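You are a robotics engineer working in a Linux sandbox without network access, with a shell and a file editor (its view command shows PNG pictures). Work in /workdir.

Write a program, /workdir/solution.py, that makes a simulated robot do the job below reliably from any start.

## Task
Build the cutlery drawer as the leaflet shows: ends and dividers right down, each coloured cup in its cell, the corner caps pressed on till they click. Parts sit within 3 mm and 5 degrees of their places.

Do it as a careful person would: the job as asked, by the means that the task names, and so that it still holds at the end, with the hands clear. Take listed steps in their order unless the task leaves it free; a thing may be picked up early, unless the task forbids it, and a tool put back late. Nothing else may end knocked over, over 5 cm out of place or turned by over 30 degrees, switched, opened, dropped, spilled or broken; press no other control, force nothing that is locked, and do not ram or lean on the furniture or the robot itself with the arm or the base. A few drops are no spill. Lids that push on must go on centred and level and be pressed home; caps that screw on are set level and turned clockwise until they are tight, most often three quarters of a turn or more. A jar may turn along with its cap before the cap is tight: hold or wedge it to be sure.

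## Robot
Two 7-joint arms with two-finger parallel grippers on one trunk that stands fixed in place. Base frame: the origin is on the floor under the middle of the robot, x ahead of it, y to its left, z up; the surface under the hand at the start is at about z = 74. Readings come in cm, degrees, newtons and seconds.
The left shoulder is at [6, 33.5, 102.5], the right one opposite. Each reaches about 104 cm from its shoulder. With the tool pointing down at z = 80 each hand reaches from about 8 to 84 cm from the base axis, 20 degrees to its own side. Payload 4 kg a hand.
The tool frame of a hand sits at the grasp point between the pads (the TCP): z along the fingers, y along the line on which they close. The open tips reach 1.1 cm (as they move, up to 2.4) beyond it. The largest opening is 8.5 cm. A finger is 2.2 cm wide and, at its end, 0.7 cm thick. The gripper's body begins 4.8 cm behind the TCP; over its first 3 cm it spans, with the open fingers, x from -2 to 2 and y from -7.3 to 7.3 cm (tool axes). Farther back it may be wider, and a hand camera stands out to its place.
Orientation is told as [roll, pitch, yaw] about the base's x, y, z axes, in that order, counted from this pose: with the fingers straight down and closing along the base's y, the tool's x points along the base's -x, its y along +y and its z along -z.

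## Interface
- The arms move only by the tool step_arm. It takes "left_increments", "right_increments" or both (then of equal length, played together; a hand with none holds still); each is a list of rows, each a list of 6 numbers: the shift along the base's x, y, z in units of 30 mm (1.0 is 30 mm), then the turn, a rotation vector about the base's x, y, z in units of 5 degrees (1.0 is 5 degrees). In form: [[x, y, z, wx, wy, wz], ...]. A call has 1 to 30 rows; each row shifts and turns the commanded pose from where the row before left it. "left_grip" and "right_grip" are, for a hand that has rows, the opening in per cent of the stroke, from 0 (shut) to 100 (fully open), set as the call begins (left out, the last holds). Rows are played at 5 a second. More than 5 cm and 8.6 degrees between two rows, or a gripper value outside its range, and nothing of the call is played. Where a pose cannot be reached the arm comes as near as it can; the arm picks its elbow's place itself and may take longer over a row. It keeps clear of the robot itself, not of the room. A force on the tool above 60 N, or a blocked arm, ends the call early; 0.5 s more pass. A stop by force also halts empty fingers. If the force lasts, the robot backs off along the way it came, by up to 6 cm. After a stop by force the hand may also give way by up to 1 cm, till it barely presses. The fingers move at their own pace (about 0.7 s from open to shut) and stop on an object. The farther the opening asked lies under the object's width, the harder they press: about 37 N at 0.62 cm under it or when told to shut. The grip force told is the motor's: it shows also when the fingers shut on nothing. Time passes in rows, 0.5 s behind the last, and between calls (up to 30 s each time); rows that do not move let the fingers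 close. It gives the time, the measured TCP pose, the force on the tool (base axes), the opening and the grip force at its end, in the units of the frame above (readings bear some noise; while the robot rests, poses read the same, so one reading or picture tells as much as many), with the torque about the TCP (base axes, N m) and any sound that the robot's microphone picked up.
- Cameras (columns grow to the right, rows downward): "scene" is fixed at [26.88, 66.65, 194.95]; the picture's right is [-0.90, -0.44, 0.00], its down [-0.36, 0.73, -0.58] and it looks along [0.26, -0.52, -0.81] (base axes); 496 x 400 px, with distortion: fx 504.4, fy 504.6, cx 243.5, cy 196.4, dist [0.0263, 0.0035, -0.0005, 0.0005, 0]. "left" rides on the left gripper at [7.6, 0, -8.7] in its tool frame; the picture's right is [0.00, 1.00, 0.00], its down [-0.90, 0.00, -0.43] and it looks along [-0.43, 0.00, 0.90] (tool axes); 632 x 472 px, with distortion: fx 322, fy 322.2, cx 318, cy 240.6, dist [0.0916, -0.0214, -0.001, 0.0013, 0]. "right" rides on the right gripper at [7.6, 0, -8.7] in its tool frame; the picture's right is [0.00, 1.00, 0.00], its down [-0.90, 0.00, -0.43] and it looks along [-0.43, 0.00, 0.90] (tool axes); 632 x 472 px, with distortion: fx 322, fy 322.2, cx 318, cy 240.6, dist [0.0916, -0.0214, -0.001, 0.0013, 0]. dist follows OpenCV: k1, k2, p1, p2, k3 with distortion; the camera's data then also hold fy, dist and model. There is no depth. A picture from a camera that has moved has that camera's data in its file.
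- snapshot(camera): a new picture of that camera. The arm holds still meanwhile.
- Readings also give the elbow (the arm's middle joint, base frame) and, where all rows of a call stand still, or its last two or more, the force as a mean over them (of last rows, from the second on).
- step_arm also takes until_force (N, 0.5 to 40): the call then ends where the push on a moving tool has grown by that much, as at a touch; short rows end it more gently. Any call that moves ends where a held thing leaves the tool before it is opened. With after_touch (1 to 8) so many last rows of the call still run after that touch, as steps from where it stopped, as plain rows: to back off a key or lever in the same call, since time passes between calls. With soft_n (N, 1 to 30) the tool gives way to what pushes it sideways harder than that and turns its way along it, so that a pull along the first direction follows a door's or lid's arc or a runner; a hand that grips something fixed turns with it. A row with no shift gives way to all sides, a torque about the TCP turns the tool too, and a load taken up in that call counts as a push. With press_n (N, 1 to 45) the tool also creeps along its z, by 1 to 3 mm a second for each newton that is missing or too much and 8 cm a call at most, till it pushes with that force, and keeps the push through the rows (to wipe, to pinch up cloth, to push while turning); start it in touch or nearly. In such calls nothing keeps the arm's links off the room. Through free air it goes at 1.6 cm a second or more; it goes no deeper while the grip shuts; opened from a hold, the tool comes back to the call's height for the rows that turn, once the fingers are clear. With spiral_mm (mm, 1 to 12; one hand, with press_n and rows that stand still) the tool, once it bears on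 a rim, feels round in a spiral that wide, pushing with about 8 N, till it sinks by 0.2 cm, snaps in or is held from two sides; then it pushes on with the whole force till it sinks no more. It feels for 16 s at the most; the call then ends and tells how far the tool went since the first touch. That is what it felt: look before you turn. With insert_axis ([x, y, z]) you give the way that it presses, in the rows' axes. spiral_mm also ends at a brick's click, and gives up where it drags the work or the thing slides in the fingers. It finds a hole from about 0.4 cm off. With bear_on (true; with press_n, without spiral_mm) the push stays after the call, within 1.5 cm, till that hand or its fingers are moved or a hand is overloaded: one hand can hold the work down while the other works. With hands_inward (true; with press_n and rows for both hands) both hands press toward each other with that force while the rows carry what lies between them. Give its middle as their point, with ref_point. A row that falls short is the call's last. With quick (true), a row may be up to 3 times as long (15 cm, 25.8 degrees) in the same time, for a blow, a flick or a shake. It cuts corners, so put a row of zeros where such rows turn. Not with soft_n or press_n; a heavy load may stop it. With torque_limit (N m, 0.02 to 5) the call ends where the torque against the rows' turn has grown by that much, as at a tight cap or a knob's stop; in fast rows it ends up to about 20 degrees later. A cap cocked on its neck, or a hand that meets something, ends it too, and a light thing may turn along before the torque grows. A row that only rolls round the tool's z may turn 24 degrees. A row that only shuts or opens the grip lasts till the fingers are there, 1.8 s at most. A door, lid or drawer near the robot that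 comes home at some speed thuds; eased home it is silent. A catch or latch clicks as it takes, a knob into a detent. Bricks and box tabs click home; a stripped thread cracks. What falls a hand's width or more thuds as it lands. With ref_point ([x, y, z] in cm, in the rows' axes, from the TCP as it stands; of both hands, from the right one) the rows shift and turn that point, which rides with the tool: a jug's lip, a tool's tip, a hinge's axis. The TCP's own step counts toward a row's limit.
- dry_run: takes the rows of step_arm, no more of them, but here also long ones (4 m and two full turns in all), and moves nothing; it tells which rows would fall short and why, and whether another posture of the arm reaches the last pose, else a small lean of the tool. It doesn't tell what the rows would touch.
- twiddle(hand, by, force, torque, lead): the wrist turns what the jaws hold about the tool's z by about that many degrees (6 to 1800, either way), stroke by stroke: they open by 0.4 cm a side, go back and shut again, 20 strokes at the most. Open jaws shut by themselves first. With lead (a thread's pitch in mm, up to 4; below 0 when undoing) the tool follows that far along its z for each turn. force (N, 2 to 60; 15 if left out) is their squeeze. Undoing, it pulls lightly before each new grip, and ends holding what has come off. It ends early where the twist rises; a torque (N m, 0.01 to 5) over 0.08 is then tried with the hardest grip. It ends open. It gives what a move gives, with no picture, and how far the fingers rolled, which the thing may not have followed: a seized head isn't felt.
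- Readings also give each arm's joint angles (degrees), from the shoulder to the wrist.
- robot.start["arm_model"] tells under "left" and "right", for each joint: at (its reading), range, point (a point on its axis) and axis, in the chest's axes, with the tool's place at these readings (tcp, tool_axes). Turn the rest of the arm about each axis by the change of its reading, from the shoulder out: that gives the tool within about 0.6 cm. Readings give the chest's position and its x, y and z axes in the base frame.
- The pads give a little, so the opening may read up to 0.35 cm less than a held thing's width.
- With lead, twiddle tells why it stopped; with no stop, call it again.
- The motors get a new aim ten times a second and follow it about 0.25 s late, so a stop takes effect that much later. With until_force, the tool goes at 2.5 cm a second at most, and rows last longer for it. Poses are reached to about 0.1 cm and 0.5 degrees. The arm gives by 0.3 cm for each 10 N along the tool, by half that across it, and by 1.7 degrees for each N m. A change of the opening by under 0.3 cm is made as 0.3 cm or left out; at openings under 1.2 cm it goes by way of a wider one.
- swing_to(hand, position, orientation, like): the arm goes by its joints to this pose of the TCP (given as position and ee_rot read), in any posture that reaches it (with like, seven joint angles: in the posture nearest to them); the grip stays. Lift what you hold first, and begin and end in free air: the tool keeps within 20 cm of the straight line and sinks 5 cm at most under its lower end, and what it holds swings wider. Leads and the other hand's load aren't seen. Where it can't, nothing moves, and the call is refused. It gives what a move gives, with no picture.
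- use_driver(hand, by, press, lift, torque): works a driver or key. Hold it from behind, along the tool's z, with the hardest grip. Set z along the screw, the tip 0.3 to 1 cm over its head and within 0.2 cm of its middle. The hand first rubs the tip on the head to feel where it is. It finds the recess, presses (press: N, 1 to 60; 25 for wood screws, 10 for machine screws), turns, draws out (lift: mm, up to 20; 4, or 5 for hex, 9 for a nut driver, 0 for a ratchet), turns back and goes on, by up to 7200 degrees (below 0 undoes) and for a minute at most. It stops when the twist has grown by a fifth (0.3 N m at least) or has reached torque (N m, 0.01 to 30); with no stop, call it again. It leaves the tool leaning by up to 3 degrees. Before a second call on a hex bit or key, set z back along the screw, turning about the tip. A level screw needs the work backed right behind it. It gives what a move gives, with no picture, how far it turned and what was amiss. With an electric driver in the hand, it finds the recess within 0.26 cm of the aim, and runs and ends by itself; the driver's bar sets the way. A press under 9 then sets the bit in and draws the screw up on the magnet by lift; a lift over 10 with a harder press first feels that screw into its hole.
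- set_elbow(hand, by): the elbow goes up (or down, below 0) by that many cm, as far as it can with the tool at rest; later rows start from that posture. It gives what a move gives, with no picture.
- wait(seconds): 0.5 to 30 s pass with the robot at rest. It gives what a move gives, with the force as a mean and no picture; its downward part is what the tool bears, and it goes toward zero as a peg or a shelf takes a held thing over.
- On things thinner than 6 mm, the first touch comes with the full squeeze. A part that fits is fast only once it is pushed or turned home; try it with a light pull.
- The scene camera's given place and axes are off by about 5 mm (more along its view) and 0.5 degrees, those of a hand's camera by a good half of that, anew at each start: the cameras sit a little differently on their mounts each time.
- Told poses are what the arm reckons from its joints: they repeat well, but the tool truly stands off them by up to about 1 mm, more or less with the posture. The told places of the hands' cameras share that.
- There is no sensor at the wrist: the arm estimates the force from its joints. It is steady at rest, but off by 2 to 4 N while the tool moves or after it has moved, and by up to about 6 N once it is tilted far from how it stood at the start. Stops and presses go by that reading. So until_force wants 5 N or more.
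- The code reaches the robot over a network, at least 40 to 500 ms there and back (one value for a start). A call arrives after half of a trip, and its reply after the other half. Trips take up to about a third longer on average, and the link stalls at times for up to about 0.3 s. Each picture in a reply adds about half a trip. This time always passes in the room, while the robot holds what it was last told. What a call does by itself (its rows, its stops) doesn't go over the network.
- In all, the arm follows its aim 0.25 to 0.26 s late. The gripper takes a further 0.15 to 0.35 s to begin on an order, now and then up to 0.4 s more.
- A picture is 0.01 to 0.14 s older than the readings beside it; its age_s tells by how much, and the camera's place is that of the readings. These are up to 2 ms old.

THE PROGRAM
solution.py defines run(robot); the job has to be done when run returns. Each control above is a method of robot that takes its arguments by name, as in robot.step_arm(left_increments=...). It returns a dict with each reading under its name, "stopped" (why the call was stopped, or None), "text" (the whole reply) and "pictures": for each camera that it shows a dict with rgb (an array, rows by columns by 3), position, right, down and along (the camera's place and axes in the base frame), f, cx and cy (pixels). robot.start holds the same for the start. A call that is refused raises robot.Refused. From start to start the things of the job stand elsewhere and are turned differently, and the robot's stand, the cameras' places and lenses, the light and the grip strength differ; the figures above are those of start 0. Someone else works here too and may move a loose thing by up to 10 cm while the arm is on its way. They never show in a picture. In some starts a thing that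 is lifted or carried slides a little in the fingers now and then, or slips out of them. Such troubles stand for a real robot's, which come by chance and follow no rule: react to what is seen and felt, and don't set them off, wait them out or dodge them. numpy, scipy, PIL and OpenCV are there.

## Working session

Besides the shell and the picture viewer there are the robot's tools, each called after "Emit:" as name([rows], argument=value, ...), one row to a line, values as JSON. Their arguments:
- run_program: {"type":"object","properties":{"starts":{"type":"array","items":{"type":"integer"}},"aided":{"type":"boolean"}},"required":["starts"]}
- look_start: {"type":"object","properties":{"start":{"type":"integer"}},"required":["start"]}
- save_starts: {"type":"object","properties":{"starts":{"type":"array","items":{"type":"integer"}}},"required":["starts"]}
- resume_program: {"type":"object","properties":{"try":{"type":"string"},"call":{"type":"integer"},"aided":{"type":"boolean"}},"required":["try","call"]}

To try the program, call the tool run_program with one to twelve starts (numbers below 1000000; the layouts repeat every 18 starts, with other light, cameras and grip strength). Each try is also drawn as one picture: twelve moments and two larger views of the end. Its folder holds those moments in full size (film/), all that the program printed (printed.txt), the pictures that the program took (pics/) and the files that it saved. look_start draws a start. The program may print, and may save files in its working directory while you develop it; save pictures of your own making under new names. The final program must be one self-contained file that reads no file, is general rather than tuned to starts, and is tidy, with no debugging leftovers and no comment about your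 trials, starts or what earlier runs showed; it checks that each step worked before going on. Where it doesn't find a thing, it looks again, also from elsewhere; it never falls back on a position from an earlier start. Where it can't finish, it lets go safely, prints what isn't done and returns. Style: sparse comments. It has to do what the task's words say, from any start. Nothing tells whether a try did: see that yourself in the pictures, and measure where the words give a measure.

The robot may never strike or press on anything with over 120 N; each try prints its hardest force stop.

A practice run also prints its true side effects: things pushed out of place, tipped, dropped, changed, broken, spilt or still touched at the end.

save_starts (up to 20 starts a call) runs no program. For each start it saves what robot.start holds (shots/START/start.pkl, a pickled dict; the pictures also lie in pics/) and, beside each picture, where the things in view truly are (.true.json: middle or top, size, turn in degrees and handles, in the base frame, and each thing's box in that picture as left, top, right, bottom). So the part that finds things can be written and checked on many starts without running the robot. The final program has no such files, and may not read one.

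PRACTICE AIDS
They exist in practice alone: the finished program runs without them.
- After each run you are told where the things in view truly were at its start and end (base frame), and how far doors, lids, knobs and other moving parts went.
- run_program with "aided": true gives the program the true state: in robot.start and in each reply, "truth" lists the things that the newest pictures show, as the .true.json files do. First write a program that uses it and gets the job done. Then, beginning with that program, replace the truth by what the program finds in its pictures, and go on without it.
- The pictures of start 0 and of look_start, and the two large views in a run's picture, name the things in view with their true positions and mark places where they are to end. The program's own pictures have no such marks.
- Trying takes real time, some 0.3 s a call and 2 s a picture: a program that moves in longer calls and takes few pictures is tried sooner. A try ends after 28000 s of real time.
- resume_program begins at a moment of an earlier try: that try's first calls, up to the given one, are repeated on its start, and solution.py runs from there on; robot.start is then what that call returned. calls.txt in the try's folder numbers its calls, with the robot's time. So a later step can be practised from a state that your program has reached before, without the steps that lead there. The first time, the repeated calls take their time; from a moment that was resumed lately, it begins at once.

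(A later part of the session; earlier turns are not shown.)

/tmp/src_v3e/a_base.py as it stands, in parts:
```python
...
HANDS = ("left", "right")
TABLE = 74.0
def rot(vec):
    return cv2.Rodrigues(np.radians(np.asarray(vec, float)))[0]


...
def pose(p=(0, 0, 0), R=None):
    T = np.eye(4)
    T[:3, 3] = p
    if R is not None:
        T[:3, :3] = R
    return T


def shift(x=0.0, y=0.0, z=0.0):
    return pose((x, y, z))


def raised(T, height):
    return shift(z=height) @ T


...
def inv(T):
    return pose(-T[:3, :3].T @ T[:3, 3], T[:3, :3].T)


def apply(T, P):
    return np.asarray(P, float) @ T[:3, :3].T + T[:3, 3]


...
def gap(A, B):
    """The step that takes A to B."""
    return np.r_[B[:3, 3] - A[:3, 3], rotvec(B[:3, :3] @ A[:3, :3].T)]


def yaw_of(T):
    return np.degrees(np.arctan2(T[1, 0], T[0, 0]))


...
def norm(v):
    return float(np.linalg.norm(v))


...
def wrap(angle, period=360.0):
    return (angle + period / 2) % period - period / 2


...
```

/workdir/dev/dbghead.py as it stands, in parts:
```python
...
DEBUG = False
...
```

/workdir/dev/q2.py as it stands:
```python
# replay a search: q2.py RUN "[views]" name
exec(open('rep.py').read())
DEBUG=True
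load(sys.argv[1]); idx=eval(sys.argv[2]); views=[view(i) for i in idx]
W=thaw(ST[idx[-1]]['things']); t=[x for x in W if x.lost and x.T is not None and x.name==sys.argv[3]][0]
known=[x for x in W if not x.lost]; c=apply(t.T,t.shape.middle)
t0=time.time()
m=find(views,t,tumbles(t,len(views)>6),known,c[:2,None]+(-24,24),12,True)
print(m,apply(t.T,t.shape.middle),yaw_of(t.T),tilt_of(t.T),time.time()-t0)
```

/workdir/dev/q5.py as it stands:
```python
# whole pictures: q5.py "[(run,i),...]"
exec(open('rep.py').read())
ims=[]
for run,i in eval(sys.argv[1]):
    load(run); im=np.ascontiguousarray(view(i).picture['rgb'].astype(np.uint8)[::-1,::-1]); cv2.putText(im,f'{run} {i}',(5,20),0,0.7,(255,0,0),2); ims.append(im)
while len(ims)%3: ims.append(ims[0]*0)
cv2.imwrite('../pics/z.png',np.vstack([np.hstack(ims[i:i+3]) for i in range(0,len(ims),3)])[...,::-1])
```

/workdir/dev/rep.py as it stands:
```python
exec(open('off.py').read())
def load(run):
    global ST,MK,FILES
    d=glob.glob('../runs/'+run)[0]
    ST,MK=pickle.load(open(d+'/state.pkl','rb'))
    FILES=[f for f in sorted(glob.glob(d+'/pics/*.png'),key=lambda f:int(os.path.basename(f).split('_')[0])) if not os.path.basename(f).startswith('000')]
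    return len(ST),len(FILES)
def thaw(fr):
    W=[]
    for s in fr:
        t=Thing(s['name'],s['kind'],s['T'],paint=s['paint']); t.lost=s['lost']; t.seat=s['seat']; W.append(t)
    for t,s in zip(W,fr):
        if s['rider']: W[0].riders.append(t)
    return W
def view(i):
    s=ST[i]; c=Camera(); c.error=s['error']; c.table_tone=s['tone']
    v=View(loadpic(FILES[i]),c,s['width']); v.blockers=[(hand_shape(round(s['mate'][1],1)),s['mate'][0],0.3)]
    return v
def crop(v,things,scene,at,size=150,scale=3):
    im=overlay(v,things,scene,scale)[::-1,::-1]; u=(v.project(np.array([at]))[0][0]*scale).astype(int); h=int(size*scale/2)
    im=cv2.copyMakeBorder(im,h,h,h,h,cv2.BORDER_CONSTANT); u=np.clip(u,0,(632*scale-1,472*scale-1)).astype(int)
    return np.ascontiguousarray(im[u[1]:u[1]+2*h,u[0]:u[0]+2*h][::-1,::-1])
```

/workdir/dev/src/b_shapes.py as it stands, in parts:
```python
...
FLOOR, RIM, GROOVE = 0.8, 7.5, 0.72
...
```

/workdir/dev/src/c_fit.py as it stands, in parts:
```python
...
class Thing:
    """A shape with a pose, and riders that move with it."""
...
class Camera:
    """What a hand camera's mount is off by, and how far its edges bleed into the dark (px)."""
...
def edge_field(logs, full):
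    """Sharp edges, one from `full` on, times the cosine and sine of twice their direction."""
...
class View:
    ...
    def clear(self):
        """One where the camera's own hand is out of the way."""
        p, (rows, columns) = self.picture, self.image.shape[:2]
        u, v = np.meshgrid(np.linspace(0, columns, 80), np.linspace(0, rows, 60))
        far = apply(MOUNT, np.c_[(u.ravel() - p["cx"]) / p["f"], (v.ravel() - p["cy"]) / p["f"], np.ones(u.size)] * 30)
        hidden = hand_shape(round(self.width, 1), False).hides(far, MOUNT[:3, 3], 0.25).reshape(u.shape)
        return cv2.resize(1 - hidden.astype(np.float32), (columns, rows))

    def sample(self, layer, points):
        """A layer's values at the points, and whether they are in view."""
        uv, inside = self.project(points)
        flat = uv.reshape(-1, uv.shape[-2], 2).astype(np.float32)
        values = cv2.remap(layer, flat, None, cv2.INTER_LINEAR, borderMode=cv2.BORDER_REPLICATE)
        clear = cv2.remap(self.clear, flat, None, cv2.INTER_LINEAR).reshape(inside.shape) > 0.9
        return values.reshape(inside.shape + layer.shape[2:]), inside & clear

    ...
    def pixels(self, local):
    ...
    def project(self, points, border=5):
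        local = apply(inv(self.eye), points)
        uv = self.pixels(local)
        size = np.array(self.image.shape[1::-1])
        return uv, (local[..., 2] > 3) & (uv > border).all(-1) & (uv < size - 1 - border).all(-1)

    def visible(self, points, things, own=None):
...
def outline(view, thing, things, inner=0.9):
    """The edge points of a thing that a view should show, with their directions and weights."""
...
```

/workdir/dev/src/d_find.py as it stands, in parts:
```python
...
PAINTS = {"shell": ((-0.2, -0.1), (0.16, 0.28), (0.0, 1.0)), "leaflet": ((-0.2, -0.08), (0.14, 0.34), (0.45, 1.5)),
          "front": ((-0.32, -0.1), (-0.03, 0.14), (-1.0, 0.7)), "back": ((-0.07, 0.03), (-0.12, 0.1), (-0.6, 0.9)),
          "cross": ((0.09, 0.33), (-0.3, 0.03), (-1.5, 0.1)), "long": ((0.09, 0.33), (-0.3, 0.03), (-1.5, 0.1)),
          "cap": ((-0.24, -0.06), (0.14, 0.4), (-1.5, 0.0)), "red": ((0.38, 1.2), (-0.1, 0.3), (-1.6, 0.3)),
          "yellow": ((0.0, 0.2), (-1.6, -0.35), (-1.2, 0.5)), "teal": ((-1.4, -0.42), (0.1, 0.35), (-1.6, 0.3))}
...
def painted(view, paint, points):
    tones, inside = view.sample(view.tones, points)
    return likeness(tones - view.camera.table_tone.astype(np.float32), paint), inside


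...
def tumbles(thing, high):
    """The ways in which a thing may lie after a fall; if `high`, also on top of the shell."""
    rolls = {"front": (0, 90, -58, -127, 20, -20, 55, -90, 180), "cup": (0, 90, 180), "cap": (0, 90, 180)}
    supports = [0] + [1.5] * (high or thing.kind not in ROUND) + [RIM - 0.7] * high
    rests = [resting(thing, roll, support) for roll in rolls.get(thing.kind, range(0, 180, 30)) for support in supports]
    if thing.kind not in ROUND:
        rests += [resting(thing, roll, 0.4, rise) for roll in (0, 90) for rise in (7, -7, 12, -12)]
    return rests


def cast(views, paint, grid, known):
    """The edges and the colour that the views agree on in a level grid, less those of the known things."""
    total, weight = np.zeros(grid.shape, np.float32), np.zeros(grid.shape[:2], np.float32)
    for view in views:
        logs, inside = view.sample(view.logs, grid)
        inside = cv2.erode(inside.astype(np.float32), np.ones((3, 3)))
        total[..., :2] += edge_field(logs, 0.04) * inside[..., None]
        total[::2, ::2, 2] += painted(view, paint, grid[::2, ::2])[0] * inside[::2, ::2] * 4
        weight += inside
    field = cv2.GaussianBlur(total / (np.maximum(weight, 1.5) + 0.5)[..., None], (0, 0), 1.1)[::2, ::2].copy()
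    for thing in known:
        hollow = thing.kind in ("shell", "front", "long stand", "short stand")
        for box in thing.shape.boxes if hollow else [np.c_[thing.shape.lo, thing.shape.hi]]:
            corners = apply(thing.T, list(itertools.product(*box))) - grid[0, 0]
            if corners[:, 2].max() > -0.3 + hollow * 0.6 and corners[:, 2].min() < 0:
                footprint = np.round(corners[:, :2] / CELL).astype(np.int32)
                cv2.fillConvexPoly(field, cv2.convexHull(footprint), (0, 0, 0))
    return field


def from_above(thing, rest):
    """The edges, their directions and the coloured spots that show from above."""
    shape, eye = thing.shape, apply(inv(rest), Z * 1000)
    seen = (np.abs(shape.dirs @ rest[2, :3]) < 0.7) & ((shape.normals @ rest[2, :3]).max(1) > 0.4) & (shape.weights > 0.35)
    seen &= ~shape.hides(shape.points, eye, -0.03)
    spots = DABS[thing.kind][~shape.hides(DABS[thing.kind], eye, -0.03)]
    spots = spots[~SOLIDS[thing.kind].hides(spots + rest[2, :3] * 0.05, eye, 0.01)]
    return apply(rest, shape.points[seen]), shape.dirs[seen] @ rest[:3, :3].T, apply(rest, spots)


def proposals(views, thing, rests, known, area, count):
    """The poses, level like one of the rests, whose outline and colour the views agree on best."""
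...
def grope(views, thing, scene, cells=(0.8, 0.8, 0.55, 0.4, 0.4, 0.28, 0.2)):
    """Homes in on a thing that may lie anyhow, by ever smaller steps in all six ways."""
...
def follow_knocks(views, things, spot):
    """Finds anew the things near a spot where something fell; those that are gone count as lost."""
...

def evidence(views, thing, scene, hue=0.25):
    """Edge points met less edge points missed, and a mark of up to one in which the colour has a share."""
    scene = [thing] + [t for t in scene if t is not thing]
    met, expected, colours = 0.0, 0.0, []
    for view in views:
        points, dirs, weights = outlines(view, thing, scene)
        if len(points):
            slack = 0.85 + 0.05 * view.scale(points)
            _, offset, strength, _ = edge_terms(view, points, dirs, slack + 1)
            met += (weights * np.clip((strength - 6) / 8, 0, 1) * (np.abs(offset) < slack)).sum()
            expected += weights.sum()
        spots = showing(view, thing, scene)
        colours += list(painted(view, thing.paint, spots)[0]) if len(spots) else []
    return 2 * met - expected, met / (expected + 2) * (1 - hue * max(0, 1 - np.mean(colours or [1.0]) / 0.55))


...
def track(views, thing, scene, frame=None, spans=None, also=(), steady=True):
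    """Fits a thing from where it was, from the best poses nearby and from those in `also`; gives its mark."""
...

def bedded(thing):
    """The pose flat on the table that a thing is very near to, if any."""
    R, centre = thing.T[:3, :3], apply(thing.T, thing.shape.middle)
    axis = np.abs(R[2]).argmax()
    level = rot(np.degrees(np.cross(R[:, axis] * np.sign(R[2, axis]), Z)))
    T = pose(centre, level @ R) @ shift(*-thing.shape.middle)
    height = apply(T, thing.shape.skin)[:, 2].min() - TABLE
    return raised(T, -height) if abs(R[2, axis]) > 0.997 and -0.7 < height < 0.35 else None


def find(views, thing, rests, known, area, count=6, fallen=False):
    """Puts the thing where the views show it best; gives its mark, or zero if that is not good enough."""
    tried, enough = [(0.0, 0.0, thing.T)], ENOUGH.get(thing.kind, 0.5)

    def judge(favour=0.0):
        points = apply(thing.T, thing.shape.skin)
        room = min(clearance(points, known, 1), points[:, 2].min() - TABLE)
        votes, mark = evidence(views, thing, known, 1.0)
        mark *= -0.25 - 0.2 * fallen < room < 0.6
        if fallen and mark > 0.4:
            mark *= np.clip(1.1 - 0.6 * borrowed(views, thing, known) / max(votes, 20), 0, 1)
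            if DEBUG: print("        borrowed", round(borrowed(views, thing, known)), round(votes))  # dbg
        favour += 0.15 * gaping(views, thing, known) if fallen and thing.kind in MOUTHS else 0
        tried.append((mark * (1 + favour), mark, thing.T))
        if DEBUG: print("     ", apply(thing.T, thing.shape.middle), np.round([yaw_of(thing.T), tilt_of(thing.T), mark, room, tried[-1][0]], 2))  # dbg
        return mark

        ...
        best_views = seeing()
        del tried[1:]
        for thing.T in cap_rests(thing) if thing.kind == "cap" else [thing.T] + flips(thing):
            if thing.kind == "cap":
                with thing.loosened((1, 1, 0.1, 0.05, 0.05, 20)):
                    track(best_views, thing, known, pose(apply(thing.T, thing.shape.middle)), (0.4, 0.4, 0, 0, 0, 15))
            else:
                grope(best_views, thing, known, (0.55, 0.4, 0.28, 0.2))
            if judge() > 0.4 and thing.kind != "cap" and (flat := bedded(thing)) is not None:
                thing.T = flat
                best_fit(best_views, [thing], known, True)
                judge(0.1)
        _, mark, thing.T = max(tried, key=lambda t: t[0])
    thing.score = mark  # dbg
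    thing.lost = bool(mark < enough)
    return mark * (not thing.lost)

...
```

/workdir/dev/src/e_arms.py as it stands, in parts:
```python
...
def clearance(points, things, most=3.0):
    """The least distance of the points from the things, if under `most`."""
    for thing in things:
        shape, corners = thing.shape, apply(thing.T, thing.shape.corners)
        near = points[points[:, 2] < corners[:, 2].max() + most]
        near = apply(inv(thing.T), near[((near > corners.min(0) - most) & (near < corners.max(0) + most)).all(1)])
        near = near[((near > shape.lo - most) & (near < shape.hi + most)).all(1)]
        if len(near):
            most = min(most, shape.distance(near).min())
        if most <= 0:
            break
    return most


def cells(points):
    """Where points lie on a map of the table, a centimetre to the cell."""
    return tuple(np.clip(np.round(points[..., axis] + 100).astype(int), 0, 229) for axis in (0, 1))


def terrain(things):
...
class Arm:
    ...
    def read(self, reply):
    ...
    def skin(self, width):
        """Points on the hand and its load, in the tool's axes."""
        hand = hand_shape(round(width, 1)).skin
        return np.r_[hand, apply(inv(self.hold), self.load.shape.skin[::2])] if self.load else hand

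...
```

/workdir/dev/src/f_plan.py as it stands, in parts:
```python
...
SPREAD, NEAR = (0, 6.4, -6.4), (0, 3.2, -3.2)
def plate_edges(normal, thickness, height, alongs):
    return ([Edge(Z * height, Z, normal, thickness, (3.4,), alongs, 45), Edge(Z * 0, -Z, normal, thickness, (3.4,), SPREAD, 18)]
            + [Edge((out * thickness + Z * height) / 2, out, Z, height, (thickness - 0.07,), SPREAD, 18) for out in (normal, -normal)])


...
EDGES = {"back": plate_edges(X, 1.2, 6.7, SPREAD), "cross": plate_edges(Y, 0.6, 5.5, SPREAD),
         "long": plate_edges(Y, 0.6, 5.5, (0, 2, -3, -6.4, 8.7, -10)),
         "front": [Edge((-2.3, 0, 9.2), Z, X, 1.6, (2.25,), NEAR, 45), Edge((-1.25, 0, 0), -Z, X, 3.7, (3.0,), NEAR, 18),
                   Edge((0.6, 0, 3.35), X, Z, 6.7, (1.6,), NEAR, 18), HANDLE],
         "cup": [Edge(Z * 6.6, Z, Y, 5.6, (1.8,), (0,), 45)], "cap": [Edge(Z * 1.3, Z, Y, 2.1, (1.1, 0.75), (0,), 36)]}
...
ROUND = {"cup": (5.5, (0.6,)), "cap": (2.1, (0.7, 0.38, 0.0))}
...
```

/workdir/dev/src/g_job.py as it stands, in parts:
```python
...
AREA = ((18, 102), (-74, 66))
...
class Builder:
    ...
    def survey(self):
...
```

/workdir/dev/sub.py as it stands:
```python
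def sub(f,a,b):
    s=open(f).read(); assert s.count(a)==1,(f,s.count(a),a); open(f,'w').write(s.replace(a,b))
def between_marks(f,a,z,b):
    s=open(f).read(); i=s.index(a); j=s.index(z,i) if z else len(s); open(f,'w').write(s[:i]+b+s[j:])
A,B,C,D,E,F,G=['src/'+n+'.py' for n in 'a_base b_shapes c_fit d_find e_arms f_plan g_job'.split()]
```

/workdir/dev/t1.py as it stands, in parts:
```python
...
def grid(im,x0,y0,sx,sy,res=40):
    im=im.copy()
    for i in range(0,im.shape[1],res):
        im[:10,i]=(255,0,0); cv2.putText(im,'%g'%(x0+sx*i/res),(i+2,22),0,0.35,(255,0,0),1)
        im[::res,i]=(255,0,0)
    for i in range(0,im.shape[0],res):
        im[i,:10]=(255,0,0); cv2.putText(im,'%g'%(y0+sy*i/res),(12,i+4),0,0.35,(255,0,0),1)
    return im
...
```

Emit:
run_program(starts=[0,2,3])

```text
start 0: the program ran to its end; ended at 420 s after 161 calls; force stops 0; side effects: none; picture: runs/044_start0/film.png
truly, at the start (base frame, cm): drawer shell middle [71.0, -11.0, 78.1], turned -90.0 degrees; drawer back middle [77.4, -36.9, 77.3], turned -92.0 degrees; cutlery drawer front middle [67.7, 18.5, 78.6], turned -112.0 degrees; cross divider middle [66.4, -46.3, 77.2], turned -25.0 degrees; long divider middle [49.7, -13.0, 77.2], turned -100.0 degrees; cross divider middle [64.5, -50.4, 77.2], turned -25.0 degrees; long divider middle [54.1, -13.8, 77.2], turned -100.0 degrees; drawer cup middle [64.6, 35.3, 77.3], turned -90.0 degrees; drawer cup middle [82.0, 32.2, 77.3], turned -98.0 degrees; drawer cup middle [54.4, 32.4, 77.3], turned -111.0 degrees; corner cap middle [47.8, 15.5, 74.6], turned 176.0 degrees; corner cap middle [50.1, 10.3, 74.6], turned 159.0 degrees; corner cap middle [57.3, -35.9, 74.6], turned 12.0 degrees; corner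 cap middle [45.1, -41.8, 74.6], turned 98.0 degrees; long stand middle [51.9, -13.4, 75.0], turned -100.0 degrees; short stand middle [65.5, -48.4, 75.0], turned -25.0 degrees
truly, at the end (base frame, cm): drawer shell middle [71.4, -11.0, 78.1], turned -90.0 degrees; drawer back middle [77.4, -36.9, 77.3], turned -92.0 degrees; cutlery drawer front middle [67.7, 18.5, 78.6], turned -112.0 degrees; cross divider middle [66.4, -46.3, 77.2], turned -25.0 degrees; long divider middle [74.6, -11.0, 77.6], turned -90.0 degrees; cross divider middle [64.5, -50.4, 77.2], turned -25.0 degrees; long divider middle [57.6, -10.9, 75.6], turned -91.0 degrees; drawer cup middle [64.6, 35.3, 77.3], turned -90.0 degrees; drawer cup middle [82.0, 32.2, 77.3], turned -98.0 degrees; drawer cup middle [54.4, 32.4, 77.3], turned -111.0 degrees; corner cap middle [47.8, 15.5, 74.6], turned 176.0 degrees; corner cap middle [50.1, 10.3, 74.6], turned 159.0 degrees; corner cap middle [57.3, -35.9, 74.6], turned 12.0 degrees; corner cap middle [45.1, -41.8, 74.6], turned 98.0 degrees
True

start 2: the program ran to its end; ended at 519 s after 191 calls; force stops 0; side effects: none; picture: runs/044_start2/film.png
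truly, at the start (base frame, cm): drawer shell middle [60.2, -8.2, 78.1], turned -106.0 degrees; drawer back middle [65.4, -35.1, 77.3], turned -81.0 degrees; cutlery drawer front middle [53.8, 21.1, 78.6], turned -82.0 degrees; cross divider middle [62.2, -45.1, 77.2], turned 8.0 degrees; long divider middle [34.9, -12.0, 77.2], turned -91.0 degrees; cross divider middle [62.8, -49.5, 77.2], turned 8.0 degrees; long divider middle [39.4, -12.1, 77.2], turned -91.0 degrees; drawer cup middle [54.8, 37.7, 77.3], turned -61.0 degrees; drawer cup middle [80.6, 21.3, 77.3], turned 152.0 degrees; drawer cup middle [39.3, 36.7, 77.3], turned 90.0 degrees; corner cap middle [37.3, 20.9, 74.6], turned 54.0 degrees; corner cap middle [35.5, 12.2, 74.6], turned -118.0 degrees; corner cap middle [50.2, -40.2, 74.6], turned -77.0 degrees; corner cap middle [38.8, -51.3, 74.6], turned -78.0 degrees; long stand middle [37.2, -12.0, 75.0], turned -91.0 degrees; short stand middle [62.5, -47.3, 75.0], turned 8.0 degrees
truly, at the end (base frame, cm): drawer shell middle [59.6, -8.0, 78.1], turned -105.0 degrees; drawer back middle [65.4, -35.1, 77.3], turned -81.0 degrees; cutlery drawer front middle [53.8, 21.1, 78.6], turned -82.0 degrees; cross divider middle [56.4, -19.5, 77.6], turned -15.0 degrees; long divider middle [34.9, -12.0, 77.2], turned -91.0 degrees; cross divider middle [53.4, -6.3, 75.1], turned 75.0 degrees; long divider middle [39.4, -12.1, 77.2], turned -91.0 degrees; drawer cup middle [54.8, 37.7, 77.3], turned -61.0 degrees; drawer cup middle [80.6, 21.3, 77.3], turned 152.0 degrees; drawer cup middle [39.3, 36.7, 77.3], turned 90.0 degrees; corner cap middle [37.3, 20.9, 74.6], turned 54.0 degrees; corner cap middle [35.5, 12.2, 74.6], turned -118.0 degrees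; corner cap middle [50.2, -40.2, 74.6], turned -77.0 degrees; corner cap middle [38.8, -51.3, 74.6], turned -78.0 degrees
True

start 3: the program ran to its end; ended at 634 s after 205 calls; force stops 0; side effects: none; picture: runs/044_start3/film.png
truly, at the start (base frame, cm): drawer shell middle [62.3, -11.9, 78.1], turned 78.0 degrees; drawer back middle [58.0, -35.5, 77.3], turned -90.0 degrees; cutlery drawer front middle [60.9, 21.9, 78.6], turned -85.0 degrees; cross divider middle [61.7, -44.2, 77.2], turned 33.0 degrees; long divider middle [37.8, -9.7, 77.2], turned -89.0 degrees; cross divider middle [64.1, -47.9, 77.2], turned 33.0 degrees; long divider middle [42.3, -9.6, 77.2], turned -89.0 degrees; drawer cup middle [60.1, 31.8, 77.3], turned -93.0 degrees; drawer cup middle [82.7, 31.7, 77.3], turned 141.0 degrees; drawer cup middle [45.0, 38.1, 77.3], turned 21.0 degrees; corner cap middle [36.6, 25.9, 74.6], turned -119.0 degrees; corner cap middle [59.1, 13.8, 74.6], turned 84.0 degrees; corner cap middle [50.4, -43.9, 74.6], turned 48.0 degrees; corner cap middle [35.7, -34.4, 74.6], turned -23.0 degrees; short stand middle [62.9, -46.0, 75.0], turned 33.0 degrees; long stand middle [40.1, -9.7, 75.0], turned -89.0 degrees
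truly, at the end (base frame, cm): drawer shell middle [62.3, -11.9, 78.1], turned 78.0 degrees; drawer back middle [60.6, -18.3, 75.4], turned -81.0 degrees; cutlery drawer front middle [60.9, 21.9, 78.6], turned -85.0 degrees; cross divider middle [61.7, -44.2, 77.2], turned 33.0 degrees; long divider middle [37.8, -9.7, 77.2], turned -89.0 degrees; cross divider middle [64.1, -47.9, 77.2], turned 33.0 degrees; long divider middle [42.3, -9.6, 77.2], turned -89.0 degrees; drawer cup middle [60.1, 31.8, 77.3], turned -93.0 degrees; drawer cup middle [82.7, 31.7, 77.3], turned 141.0 degrees; drawer cup middle [45.0, 38.1, 77.3], turned 21.0 degrees; corner cap middle [36.6, 25.9, 74.6], turned -119.0 degrees; corner cap middle [59.1, 13.8, 74.6], turned 84.0 degrees; corner cap middle [50.4, -43.9, 74.6], turned 48.0 degrees; corner cap middle [35.7, -34.4, 74.6], turned -23.0 degrees
Trying again with the back: there is no way to bring the back to its place.
Trying again with the back: there is no way to bring the back to its place.
Trying again with the back: there is no way to bring the back to its place.
Trying again with the back: there is no way to bring the back to its place.
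Trying again with the back: there is no way to bring the back to its place.
Trying again with the back: there is no way to bring the back to its place.
False
```

```bash
cd /workdir/dev; for s in 0 2 3; do echo "## $s"; grep "search\|plan\|rake\|!!" ../runs/044_start$s/log.txt | cut -c1-170; done
```

```text
## 0
 plan a long divider 1.07 right seat 0.6 [ 74.15 -10.93  74.83]
   search 17 6 long divider 0.0
   search 22 11 long divider 0.0
   search 32 21 long divider 0.0
 plan a long divider 1.17 right seat 0.6 [ 74.15 -10.93  74.83]
## 2
 plan a cross divider 0.0 right seat 0.6 [ 57.02 -19.57  74.8 ]
   search 27 6 cross divider 0.0
   search 32 11 cross divider 0.0
   search 42 21 cross divider 0.0
 plan a cross divider 0.0 right seat 0.6 [ 57.02 -19.57  74.8 ]
## 3
 plan the back 0.68 right seat 1.2 [66.07  6.32 74.77]
   search 17 6 back 0.98 [ 67.49 -12.82  75.28] -174.08 89.83
 plan the back inf left seat 1.2 False
   rake [ 67.49 -12.82  75.88] [-3.38  0.91  0.  ] [ 0.05 -0.02  0.05 -0.19  0.05 -0.1 ] [ 0.5 -0.1  2.4]
   raked [-3.23  0.81  0.03 -0.1  -0.39  0.  ] [ 3.9 -0.9  5.7]
!! there is no way to bring the back to its place
   search 23 6 back 0.96 [ 64.36 -12.02  75.29] 168.61 90.31
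 plan the back inf left seat 1.2 False
   rake [ 64.36 -12.02  75.89] [-3.38 -0.91  0.  ] [ 0.01 -0.07  0.05 -0.12  0.34 -0.1 ] [-0.4  0.7  0.2]
   raked [-2.92 -0.71  0.04  0.06 -0.53 -0.1 ] [5.4 2.1 6.6]
!! there is no way to bring the back to its place
   search 29 6 back 0.96 [ 61.49 -12.7   75.29] 162.08 89.45
 plan the back inf left seat 1.2 False
   rake [ 61.49 -12.7   75.89] [0.91 3.38 0.  ] [-0.08 -0.04  0.04 -0.44 -0.09  0.2 ] [-1.1 -0.2  0. ]
   raked [ 0.96  3.48 -0.   -0.32 -0.43  0.2 ] [ 0.  -2.3  6.9]
!! there is no way to bring the back to its place
   search 35 6 back 0.96 [62.51 -9.16 75.3 ] 164.96 90.7
 plan the back inf left seat 1.2 False
   rake [62.51 -9.16 75.9 ] [-0.91 -3.38  0.  ] [0.03 0.   0.01 0.14 0.24 0.  ] [ 1.8 -0.6  0.4]
   raked [-0.6  -3.07  0.01  0.42 -0.4   0.2 ] [1.9 4.9 6. ]
!! there is no way to bring the back to its place
   search 41 6 back 0.97 [ 61.9  -12.26  75.29] 169.55 89.37
 plan the back inf left seat 1.2 False
   rake [ 61.9  -12.26  75.89] [-0.91 -3.38  0.  ] [ 0.01 -0.03  0.02 -0.1   0.03  0.1 ] [ 0.7 -2.7  0.3]
   raked [-0.64 -2.96  0.02  0.21 -0.37  0.2 ] [2.1 4.  6.5]
!! there is no way to bring the back to its place
   search 47 6 back 0.97 [ 61.23 -15.23  75.28] 173.22 89.38
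 plan the back inf left seat 1.2 False
   rake [ 61.23 -15.23  75.88] [-0.91 -3.38  0.  ] [ 0.06  0.01  0.02 -0.03 -0.1   0.1 ] [ 2.8 -0.6  1.1]
   raked [-0.56 -3.08  0.02  0.26 -0.59  0.2 ] [1.8 6.  6.3]
!! there is no way to bring the back to its place
```

```bash
cd /workdir/dev; (python3 q2.py 044_start0 "range(12,18)" "long divider" | cut -c1-110 > /tmp/o1 2>&1 &) ; python3 q2.py 044_start2 "range(22,28)" "cross divider" | cut -c1-110; sleep 15; cat /tmp/o1;  python3 q5.py "[('044_start0',12),('044_start0',14),('044_start2',22)]"
```

```text
   peaks cross divider [0.706 0.699 0.627 0.624 0.616 0.616 0.609 0.597 0.596 0.595 0.579 0.575]
        borrowed -61 125
      [40.179 -4.848 76.448] [88.69 19.62  0.55 -0.31  0.55]
      [39.502 -8.389 76.636] [84.77  4.64  0.   -0.87  0.  ]
        borrowed 278 45
      [35.191 -7.942 77.635] [88.49  2.61  0.   -0.25  0.  ]
      [37.96  -7.482 75.92 ] [89.11 44.61  0.   -1.52  0.  ]
        borrowed 197 20
      [39.603 -7.512 77.17 ] [88.74  1.93  0.   -0.3   0.  ]
        borrowed 287 27
      [35.673 -7.308 78.768] [87.97  6.92  0.   -0.3   0.  ]
      [39.522 -8.271 77.186] [88.62  0.82  0.   -0.28  0.  ]
      [34.989 -5.918 77.169] [88.92  2.05  0.   -0.29  0.  ]
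        borrowed 283 55
      [34.68  -5.091 77.576] [86.52 11.27  0.   -0.3   0.  ]
      [34.874 -7.246 75.66 ] [89.01  5.73  0.   -1.89  0.  ]
      [38.536 -7.379 74.32 ] [88.72 81.53  0.09 -0.43  0.09]
      [39.343 -7.21  76.987] [89.06  4.49  0.25 -0.4   0.25]
      [40.613 -5.199 76.858] [88.53 11.07  0.38 -0.16  0.38]
      [39.601 -3.987 76.942] [-91.82   2.66   0.11  -0.3    0.11]
        borrowed 243 28
      [39.526 -3.829 77.397] [ 89.29 175.17   0.    -0.3    0.  ]
        borrowed 109 -13
      [39.566 -4.743 77.022] [-92.39 177.27   0.    -0.3    0.  ]
0.0 [40.613 -5.199 76.858] 88.52670493056908 11.06897162972492 31.038949489593506
```

View /workdir/pics/z.png

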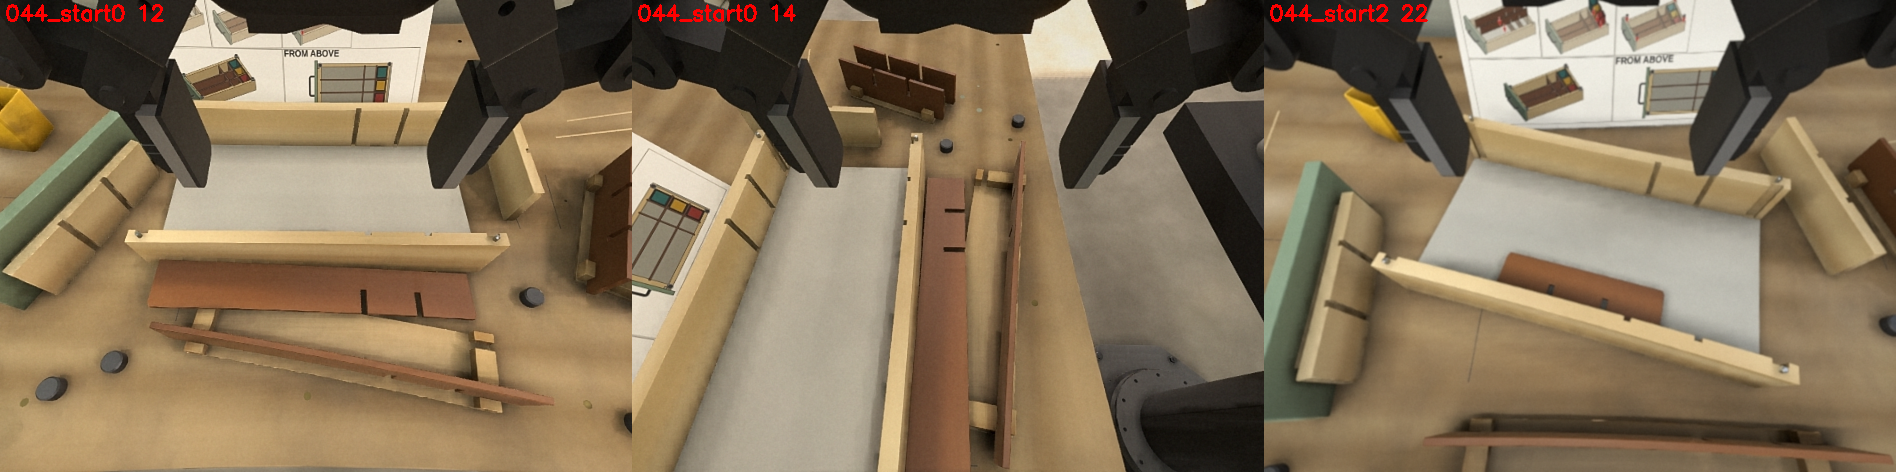

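```bash
cd /workdir/dev; cat > ed5.py <<'EOF'
exec(open('sub.py').read())
between_marks(D,'def cast(','def from_above','''def covers(known, paint, level):
    """The corners of the boxes that hide a level from above, or that could be taken for a thing of that paint."""
    found = []
    for thing in known:
        hollow = thing.kind in ("shell", "front", "long stand", "short stand")
        for box in thing.shape.boxes if hollow else [np.c_[thing.shape.lo, thing.shape.hi]]:
            corners = apply(thing.T, list(itertools.product(*box)))
            if PAINTS.get(thing.paint) == PAINTS[paint]:
                found.append(corners)
            elif corners[:, 2].max() > level + hollow * 0.6 - 0.3:
                found.append(np.maximum(corners, (-np.inf, -np.inf, level)))
    return np.reshape(found, (-1, 8, 3))


def cast(views, paint, grid, known):
    """The edges and the colour that the views agree on in a level grid, less those of the known things."""
    total, weight = np.zeros(grid.shape, np.float32), np.zeros(grid.shape[:2], np.float32)
    boxes = covers(known, paint, grid[0, 0, 2])
    for view in views:
        free = np.ones(view.clear.shape, np.float32)
        for corners in view.project(boxes)[0]:
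            cv2.fillConvexPoly(free, cv2.convexHull(np.int32(corners)), 0)
        values, inside = view.sample(np.dstack([view.logs, cv2.erode(free, np.ones((3, 3)))]), grid)
        inside = cv2.erode(inside * values[..., 3], np.ones((3, 3)))
        total[..., :2] += edge_field(values[..., :3].copy(), 0.04) * inside[..., None]
        total[::2, ::2, 2] += painted(view, paint, grid[::2, ::2])[0] * inside[::2, ::2] * 4
        weight += inside
    return cv2.GaussianBlur(total / (np.maximum(weight, 1.5) + 0.5)[..., None], (0, 0), 1.1)[::2, ::2].copy()


''')
sub(D,'supports = [0] + [1.5] * (high or thing.kind not in ROUND) + [RIM - 0.7] * high','supports = [0, FLOOR] + [1.8] * (high or thing.kind not in ROUND) + [RIM - 0.7] * high')
between_marks(D,'def bedded(','def find(','''def bedded(thing, known):
    """The pose flat on the table or the shell's floor that a thing is very near to, if any."""
    R, centre = thing.T[:3, :3], apply(thing.T, thing.shape.middle)
    axis = np.abs(R[2]).argmax()
    level = rot(np.degrees(np.cross(R[:, axis] * np.sign(R[2, axis]), Z)))
    T = pose(centre, level @ R) @ shift(*-thing.shape.middle)
    floored = clearance(np.r_[centre[:2], TABLE + FLOOR / 2][None], [t for t in known if t.kind == "shell"]) < 0
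    height = apply(T, thing.shape.skin)[:, 2].min() - TABLE - FLOOR * floored
    return raised(T, -height) if abs(R[2, axis]) > 0.997 and -0.7 < height < 0.35 else None


''')
sub(D,'(flat := bedded(thing))','(flat := bedded(thing, known))')
sub(F,'(thickness - 0.07,), SPREAD, 18)','(thickness - 0.07, thickness - 0.22), SPREAD, 18)\n              ')
EOF
python3 ed5.py; grep -n -A3 "^def plate_edges" src/f_plan.py; cat /tmp/o1 | tail -3; (python3 q2.py 044_start0 "range(12,18)" "long divider" | cut -c1-110 > /tmp/o1 2>&1 &) ; python3 q2.py 044_start2 "range(22,28)" "cross divider" | cut -c1-110; sleep 45; cat /tmp/o1
```

```text
10:def plate_edges(normal, thickness, height, alongs):
11-    return ([Edge(Z * height, Z, normal, thickness, (3.4,), alongs, 45), Edge(Z * 0, -Z, normal, thickness, (3.4,), SPREAD, 18)]
12-            + [Edge((out * thickness + Z * height) / 2, out, Z, height, (thickness - 0.07, thickness - 0.22), SPREAD, 18)
13-               for out in (normal, -normal)])
      [ 49.936 -12.984  77.144] [ 81.38 178.97   0.4   -0.3    0.4 ]
      [ 49.628 -13.56   76.706] [-99.77 178.93   0.35  -0.37   0.35]
0.0 [ 49.936 -12.984  77.144] 81.38274784363614 178.9689789117708 47.33079218864441
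   peaks cross divider [0.552 0.483 0.475 0.473 0.471 0.468 0.467 0.448 0.437 0.434 0.422 0.419]
        borrowed -11 243
      [53.532 -6.242 75.136] [74.53 95.31  0.78 -0.22  0.78]
      [52.233 -0.932 78.326] [74.63  1.96  0.   -0.25  0.  ]
      [51.179 -5.104 77.302] [74.67 24.51  0.   -0.58  0.  ]
      [49.106 -5.656 77.187] [74.8   1.86  0.06  0.12  0.06]
      [55.831 -2.133 76.428] [79.11 39.44  0.   -1.66  0.  ]
        borrowed -11 399
      [53.519 -6.238 75.12 ] [74.54 85.8   0.96 -0.19  0.96]
        borrowed -11 395
      [53.518 -6.231 75.108] [74.53 86.28  0.96 -0.17  0.96]
        borrowed -11 341
      [53.469 -6.211 75.095] [74.51 90.    0.97 -0.07  1.07]
        borrowed -11 395
      [53.517 -6.23  75.108] [-105.48   86.38    0.96   -0.16    0.96]
        borrowed -11 342
      [53.469 -6.211 75.095] [-105.49   90.      0.97   -0.07    1.07]
        borrowed -11 242
      [53.533 -6.244 75.131] [74.55 95.29  0.77 -0.23  0.77]
        borrowed -11 241
      [53.533 -6.242 75.132] [-105.46   95.29    0.77   -0.23    0.77]
0.969922703224328 [53.469 -6.211 75.095] -105.48539910645154 89.99585834347653 32.96180176734924
   peaks long divider [0.524 0.517 0.511 0.495 0.491 0.487 0.484 0.481 0.478 0.471 0.467 0.465]
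      [ 57.671 -11.031  75.876] [89.01 86.09  0.   -0.47  0.  ]
      [ 57.686 -10.986  75.775] [89.03 86.53  0.   -0.48  0.  ]
      [ 57.693 -10.919  75.681] [89.04 87.85  0.   -0.48  0.  ]
      [ 57.667 -11.102  75.953] [89.02 80.66  0.   -0.47  0.  ]
      [ 57.69  -10.889  75.637] [89.05 89.6   0.   -0.47  0.  ]
      [ 57.668 -11.044  75.887] [89.01 86.04  0.   -0.47  0.  ]
      [ 57.69  -10.894  75.65 ] [89.05 89.43  0.   -0.47  0.  ]
      [ 57.695 -10.893  75.676] [89.03 87.68  0.   -0.49  0.  ]
      [ 57.694 -10.899  75.686] [89.04 87.91  0.   -0.48  0.  ]
      [ 57.692 -10.946  75.735] [89.04 86.78  0.   -0.48  0.  ]
      [ 57.691 -10.928  75.75 ] [89.02 86.84  0.   -0.49  0.  ]
      [ 57.693 -10.906  75.671] [89.04 88.23  0.   -0.48  0.  ]
0.0 [ 57.193 -10.773  79.003] -90.43511706874122 15.805163321852937 50.268075942993164
```

```bash
cd /workdir/dev; cat > ed5.py <<'EOF'
exec(open('sub.py').read())
sub(D,'''        mark *= -0.25 - 0.2 * fallen < room < 0.6
''','''        mark *= (room < 0.6) * (np.clip((room + 1.1) / 0.7, 0, 1) if fallen else room > -0.25)
''')
between_marks(D,'''    for thing in things:
        if thing.kind in EDGES and thing.seat is None and clearance(spot''','def evidence(','''    for thing in things:
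        if thing.kind == "leaflet" or thing.seat is not None or clearance(spot, [thing], 9) >= 9:
            continue
        if sum(len(outline(view, thing, things)[0]) for view in views) < len(thing.shape.points) / 2:
            continue
        (votes, mark), before = evidence(views, thing, things), thing.T
        if thing.kind not in EDGES:
            track(views, thing, things)
        elif mark < 0.75:
            grope(views, thing, things, (0.55, 0.4, 0.28, 0.2))
        better, mark_now = evidence(views, thing, things)
        if better < votes + 10:
            thing.T = before
        thing.lost = bool(thing.kind in EDGES and max(mark, mark_now) < 0.45)


''')
s=open('q2.py').read().replace("t0=time.time()\n","t0=time.time(); B0=[w.T for w in known]; follow_knocks(views,known,apply(shift(z=TABLE-t.T[2,3])@t.T,t.shape.skin[::9])); print([(w.name,w.lost,gap(b,w.T).round(1)) for w,b in zip(known,B0) if norm(gap(b,w.T))>0.1 or w.lost]); known=[w for w in known if not w.lost]\n",1); open('q2.py','w').write(s)
EOF
python3 ed5.py; cat > sv.py <<'EOF'
# replay the survey of saved runs and compare with what the run found
exec(open('rep.py').read())
for run in sys.argv[1:]:
    load(run); b=Builder.__new__(Builder); b.things=[]; b.table=np.zeros((230,230),np.uint8); cams={h:Camera() for h in HANDS}
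    b.arms=[type('A',(),dict(camera=cams[h])) for h in HANDS]
    n=next(i for i,s in enumerate(ST) if s['things']); vs=[]
    for i in range(n):
        v=view(i); v.camera=cams[ST[i]['hand']]; vs.append(v)
    calls=[]; b.sweep=lambda *a:(calls.append(1),vs if len(calls)==1 else [])[1]; dbg=lambda *a:None; t0=time.time(); b.survey()
    old=thaw(MK[0]['things']); worst=[]
    for t in b.things:
        if t.T is None: worst.append((99,t.name)); continue
        worst.append((round(min(norm(o.T[:3,3]-t.T[:3,3])+(abs(wrap(yaw_of(o.T)-yaw_of(t.T),{'cross':180,'cup':90,'long stand':180,'short stand':180}.get(t.kind,360)))/10 if t.kind!='cap' else 0) for o in old if o.paint==t.paint),2),t.name))
    print(run,n,len(calls),max(worst),round(time.time()-t0),flush=True)
EOF
python3 q2.py 044_start0 "range(12,18)" "long divider" | cut -c1-150 | (head -3; tail -9) & python3 sv.py 037_start36 037_start37 037_start39; wait
```

```text
037_start36 10 1 (np.float64(0.0), 'yellow cup') 34
037_start37 10 1 (np.float64(0.01), 'red cup') 32
[('shell', False, array([ 0.4, -0. ,  0. ,  0.1, -0. ,  0.1])), ('long stand', False, array([-0. ,  0.2, -0. ,  0. ,  0. , -0. ]))]
   peaks long divider [0.563 0.561 0.549 0.545 0.523 0.522 0.517 0.511 0.506 0.502 0.495 0.492]
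        borrowed -381 246
037_start39 10 1 (np.float64(0.0), 'yellow cup') 36
```

```bash
cd /workdir/dev; R=$(ls ../runs | grep -E "^03[1-4]|^037" | grep -v "start3[679]$" | grep -v 033_start68); A=$(echo "$R" | head -13); B=$(echo "$R" | tail -n +14); (python3 sv.py $A > /tmp/sva 2>&1; python3 q2.py 044_start0 "range(12,18)" "long divider" | tail -9 | cut -c1-110 >> /tmp/sva) & python3 sv.py $B > /tmp/svb 2>&1; wait; cat /tmp/sva /tmp/svb | sed 's/np.float64//'
```

```text
Still running in the background as job /tmp/bash_jobs.1000/76dfe57ded93 (pid 9780).
```

```bash
cat /tmp/bash_jobs.1000/76dfe57ded93/stdout
```

```text
031_start54 10 1 ((0.02), 'red cup') 45
031_start55 10 1 ((0.01), 'short stand') 36
031_start56 10 3 (28.72, 'corner cap') 42
031_start57 10 1 ((0.02), 'short stand') 39
031_start58 10 1 ((0.06), 'red cup') 34
031_start59 10 3 (67.28, 'corner cap') 39
032_start60 10 1 ((0.01), 'front') 33
032_start61 10 1 ((0.01), 'teal cup') 36
032_start62 10 1 ((0.0), 'yellow cup') 38
032_start63 10 1 ((0.0), 'yellow cup') 39
032_start64 10 3 ((1.08), 'yellow cup') 51
032_start65 10 1 ((0.01), 'red cup') 39
033_start66 10 1 ((0.34), 'red cup') 41
        borrowed -388 302
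      [ 57.671 -11.059  75.91 ] [89.01 84.82  0.61 -0.09  0.61]
        borrowed -399 542
      [ 57.692 -10.863  75.644] [-90.95  90.72   0.72  -0.09   0.72]
        borrowed -393 224
      [ 57.667 -11.068  76.012] [88.97 98.09  0.59 -0.1   0.59]
        borrowed -394 291
      [ 57.692 -10.888  75.652] [-90.95  89.49   0.62  -0.08   0.62]
0.7213906162641702 [ 57.692 -10.863  75.644] -90.95363107961425 90.72488592598386 90.55140781402588
033_start67 10 1 ((0.01), 'teal cup') 40
033_start69 10 1 ((0.08), 'short stand') 38
033_start70 10 1 ((0.01), 'teal cup') 35
033_start71 10 1 ((0.0), 'yellow cup') 38
034_start68 10 1 ((0.0), 'yellow cup') 34
034_start72 10 1 ((0.0), 'yellow cup') 36
034_start73 10 1 ((0.0), 'yellow cup') 34
034_start74 8 3 (47.42, 'corner cap') 38
034_start75 10 1 ((0.02), 'teal cup') 40
034_start76 10 1 ((0.0), 'yellow cup') 37
037_start40 10 1 ((0.01), 'teal cup') 39
037_start43 10 1 ((0.01), 'yellow cup') 40
037_start44 10 3 (19.43, 'corner cap') 51
```

```bash
cd /workdir/dev; cat > sv2.py <<'EOF'
exec(open('rep.py').read())
for run in sys.argv[1:]:
    load(run); W=thaw(MK[0]['things']); n=next(i for i,s in enumerate(ST) if s['things']); vs=[view(i) for i in range(n)]
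    for i,v in enumerate(vs): v.camera.error,v.camera.table_tone=MK[0]['cams'][HANDS.index(ST[i]['hand'])]
    caps=[t for t in W if t.kind=='cap']; known=[t for t in W if t.kind!='cap' and 'stand' not in t.kind]; DEBUG=True
    P=proposals(vs,Thing('c','cap'),[shift(z=TABLE)],known,AREA,14)
    print(run,[(tuple(T[:2,3].round().astype(int).tolist()),'*' if min(norm(c.T[:2,3]-T[:2,3]) for c in caps)<1 else '') for T in P])
EOF
python3 sv2.py 031_start56 031_start59 032_start64 037_start44 037_start43
```

```text
   peaks c [0.694 0.659 0.655 0.426 0.42  0.416 0.413 0.411 0.41  0.41  0.406 0.403 0.402 0.401]
031_start56 [((37, 21), '*'), ((36, 12), '*'), ((50, -40), '*'), ((70, 55), ''), ((30, -22), ''), ((30, 3), ''), ((30, -8), ''), ((30, -2), ''), ((64, 55), ''), ((30, -3), ''), ((73, 55), ''), ((30, -18), ''), ((30, -15), ''), ((47, -24), '')]
   peaks c [0.691 0.615 0.591 0.425 0.424 0.418 0.409 0.405 0.401 0.398 0.384 0.376 0.375 0.373]
031_start59 [((31, 19), '*'), ((39, -40), '*'), ((32, 31), '*'), ((43, -23), ''), ((50, -23), ''), ((68, 60), ''), ((26, 1), ''), ((98, 41), ''), ((98, 36), ''), ((44, -20), ''), ((98, 39), ''), ((59, -24), ''), ((47, -23), ''), ((83, 20), '')]
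   peaks c [0.726 0.72  0.717 0.715 0.433 0.429 0.428 0.427 0.426 0.424 0.423 0.422 0.421 0.421]
032_start64 [((47, -27), '*'), ((50, 20), '*'), ((47, 16), '*'), ((54, -30), '*'), ((22, 0), ''), ((40, -23), ''), ((69, 60), ''), ((40, -30), ''), ((40, -25), ''), ((40, -28), ''), ((22, -8), ''), ((22, -5), ''), ((22, -2), ''), ((40, -36), '')]
   peaks c [0.666 0.651 0.65  0.463 0.429 0.419 0.419 0.418 0.418 0.411 0.402 0.402 0.4   0.396]
037_start44 [((42, -44), '*'), ((40, 24), '*'), ((30, 20), '*'), ((48, -26), ''), ((49, -18), ''), ((49, -4), ''), ((49, -2), ''), ((50, 5), ''), ((49, -8), ''), ((68, 60), ''), ((26, 1), ''), ((26, -16), ''), ((49, -12), ''), ((74, 60), '')]
   peaks c [0.719 0.686 0.636 0.63  0.418 0.418 0.417 0.416 0.41  0.405 0.404 0.403 0.401 0.399]
037_start43 [((44, 26), '*'), ((30, 21), '*'), ((37, -32), '*'), ((28, -19), '*'), ((50, 4), ''), ((53, 16), ''), ((26, -11), ''), ((45, -17), ''), ((51, 7), ''), ((74, 65), ''), ((49, 0), ''), ((46, -14), ''), ((26, 1), ''), ((26, -14), '')]
```

```bash
cd /workdir/dev; cat > ed5.py <<'EOF'
exec(open('sub.py').read())
sub(D,'''        for corners in view.project(boxes)[0]:
            cv2.fillConvexPoly(free, cv2.convexHull(np.int32(corners)), 0)
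''','''        for corners in apply(inv(view.eye), boxes):
            if corners[:, 2].min() > 5:
                cv2.fillConvexPoly(free, cv2.convexHull(np.int32(view.pixels(corners))), 0)
''')
EOF
python3 ed5.py; python3 sv2.py 031_start56 031_start59 037_start44 034_start74 | cut -c1-150; python3 - <<'EOF'
exec(open('rep.py').read())
load('032_start64'); print([(f['name'],f['T'][:2,3]) for f in MK[0]['things'] if 'cup' in f['name']])
EOF
grep -h "found.*cup\|seen.*cup" ../runs/032_start64/log.txt | head
```

```text
   peaks c [0.694 0.659 0.655 0.426 0.42  0.416 0.413 0.411 0.41  0.41  0.406 0.403 0.402 0.401]
031_start56 [((37, 21), '*'), ((36, 12), '*'), ((50, -40), '*'), ((70, 55), ''), ((30, -22), ''), ((30, 3), ''), ((30, -8), ''), ((30, -2), ''), ((64,
   peaks c [0.691 0.615 0.591 0.425 0.424 0.418 0.409 0.405 0.401 0.398 0.384 0.376 0.375 0.373]
031_start59 [((31, 19), '*'), ((39, -40), '*'), ((32, 31), '*'), ((43, -23), ''), ((50, -23), ''), ((68, 60), ''), ((26, 1), ''), ((98, 41), ''), ((98
   peaks c [0.666 0.651 0.65  0.463 0.429 0.419 0.419 0.418 0.418 0.411 0.402 0.402 0.4   0.396]
037_start44 [((42, -44), '*'), ((40, 24), '*'), ((30, 20), '*'), ((48, -26), ''), ((49, -18), ''), ((49, -4), ''), ((49, -2), ''), ((50, 5), ''), ((49
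   peaks c [0.693 0.663 0.662 0.436 0.422 0.413 0.409 0.403 0.402 0.402 0.402 0.4   0.4   0.399]
034_start74 [((37, 21), '*'), ((50, -40), '*'), ((36, 12), '*'), ((70, 55), ''), ((24, -2), ''), ((72, 55), ''), ((23, -4), ''), ((30, 1), ''), ((61, 
[('teal cup', array([53.788, 37.439])), ('red cup', array([72.24 , 36.272])), ('yellow cup', array([79.554, 49.204]))]
found teal cup [53.79 37.44 73.97] -1.98 0.81
found red cup [72.24 36.27 73.99] 104.15 0.78
found yellow cup [79.55 49.2  74.01] 95.44 0.81
   seen 110 teal cup [53.77 37.43 73.98] 178.22 0.96
   seen 111 teal cup [53.77 37.44 73.98] 177.9 0.96
   seen 122 yellow cup [79.62 49.06 74.01] -174.43 0.67
   seen 123 yellow cup [79.41 49.03 74.  ] -174.41 0.97
   seen 134 red cup [72.19 36.21 73.99] 103.81 0.87
   seen 135 red cup [72.16 36.18 74.  ] 103.76 0.95
```

```bash
cd /workdir/dev; cat > sv3.py <<'EOF'
exec(open('rep.py').read())
for run,k in (('031_start56',3),('031_start59',3),('037_start44',3)):
    load(run); W=thaw(MK[0]['things']); n=10; vs=[view(i) for i in range(n)]
    for i,v in enumerate(vs): v.camera.error,v.camera.table_tone=MK[0]['cams'][HANDS.index(ST[i]['hand'])]
    caps=[t for t in W if t.kind=='cap']; known=[t for t in W if t.kind!='cap' and 'stand' not in t.kind]
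    print([c.T[:2,3].round() for c in caps])
    p=caps[k].T[:3,3]+Z*1.25
    for v in vs:
        u,ins=v.project(p[None]); hit=[]
        for t in known:
            for c in apply(inv(v.eye),covers([t],'cap',75.25)):
                if c[:,2].min()>5 and cv2.pointPolygonTest(cv2.convexHull(np.int32(v.pixels(c))),tuple(map(float,u[0])),False)>=0: hit.append(t.name)
        print('  ',bool(v.sample(v.logs,p[None])[1][0]),len(v.visible(p[None],known)),set(hit),end=';')
    print()
EOF
python3 sv3.py
```

```text
[array([37., 21.]), array([ 50., -40.]), array([35., 12.]), array([ 39., -52.])]
   False 0 set();   False 0 set();   False 0 set();   False 0 set();   False 1 set();   False 0 set();   True 1 set();   False 0 set();   False 0 set();   False 0 set();
[array([31., 19.]), array([ 39., -40.]), array([31., 31.]), array([ 44., -55.])]
   False 0 set();   False 0 set();   False 0 set();   False 0 set();   False 0 set();   False 0 set();   True 1 set();   False 1 set();   False 0 set();   False 0 set();
[array([ 42., -44.]), array([30., 20.]), array([40., 24.]), array([ 34., -35.])]
   False 0 set();   False 0 set();   False 0 set();   False 0 set();   False 1 set();   False 0 set();   True 1 set();   False 1 set();   False 0 set();   False 0 set();
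```

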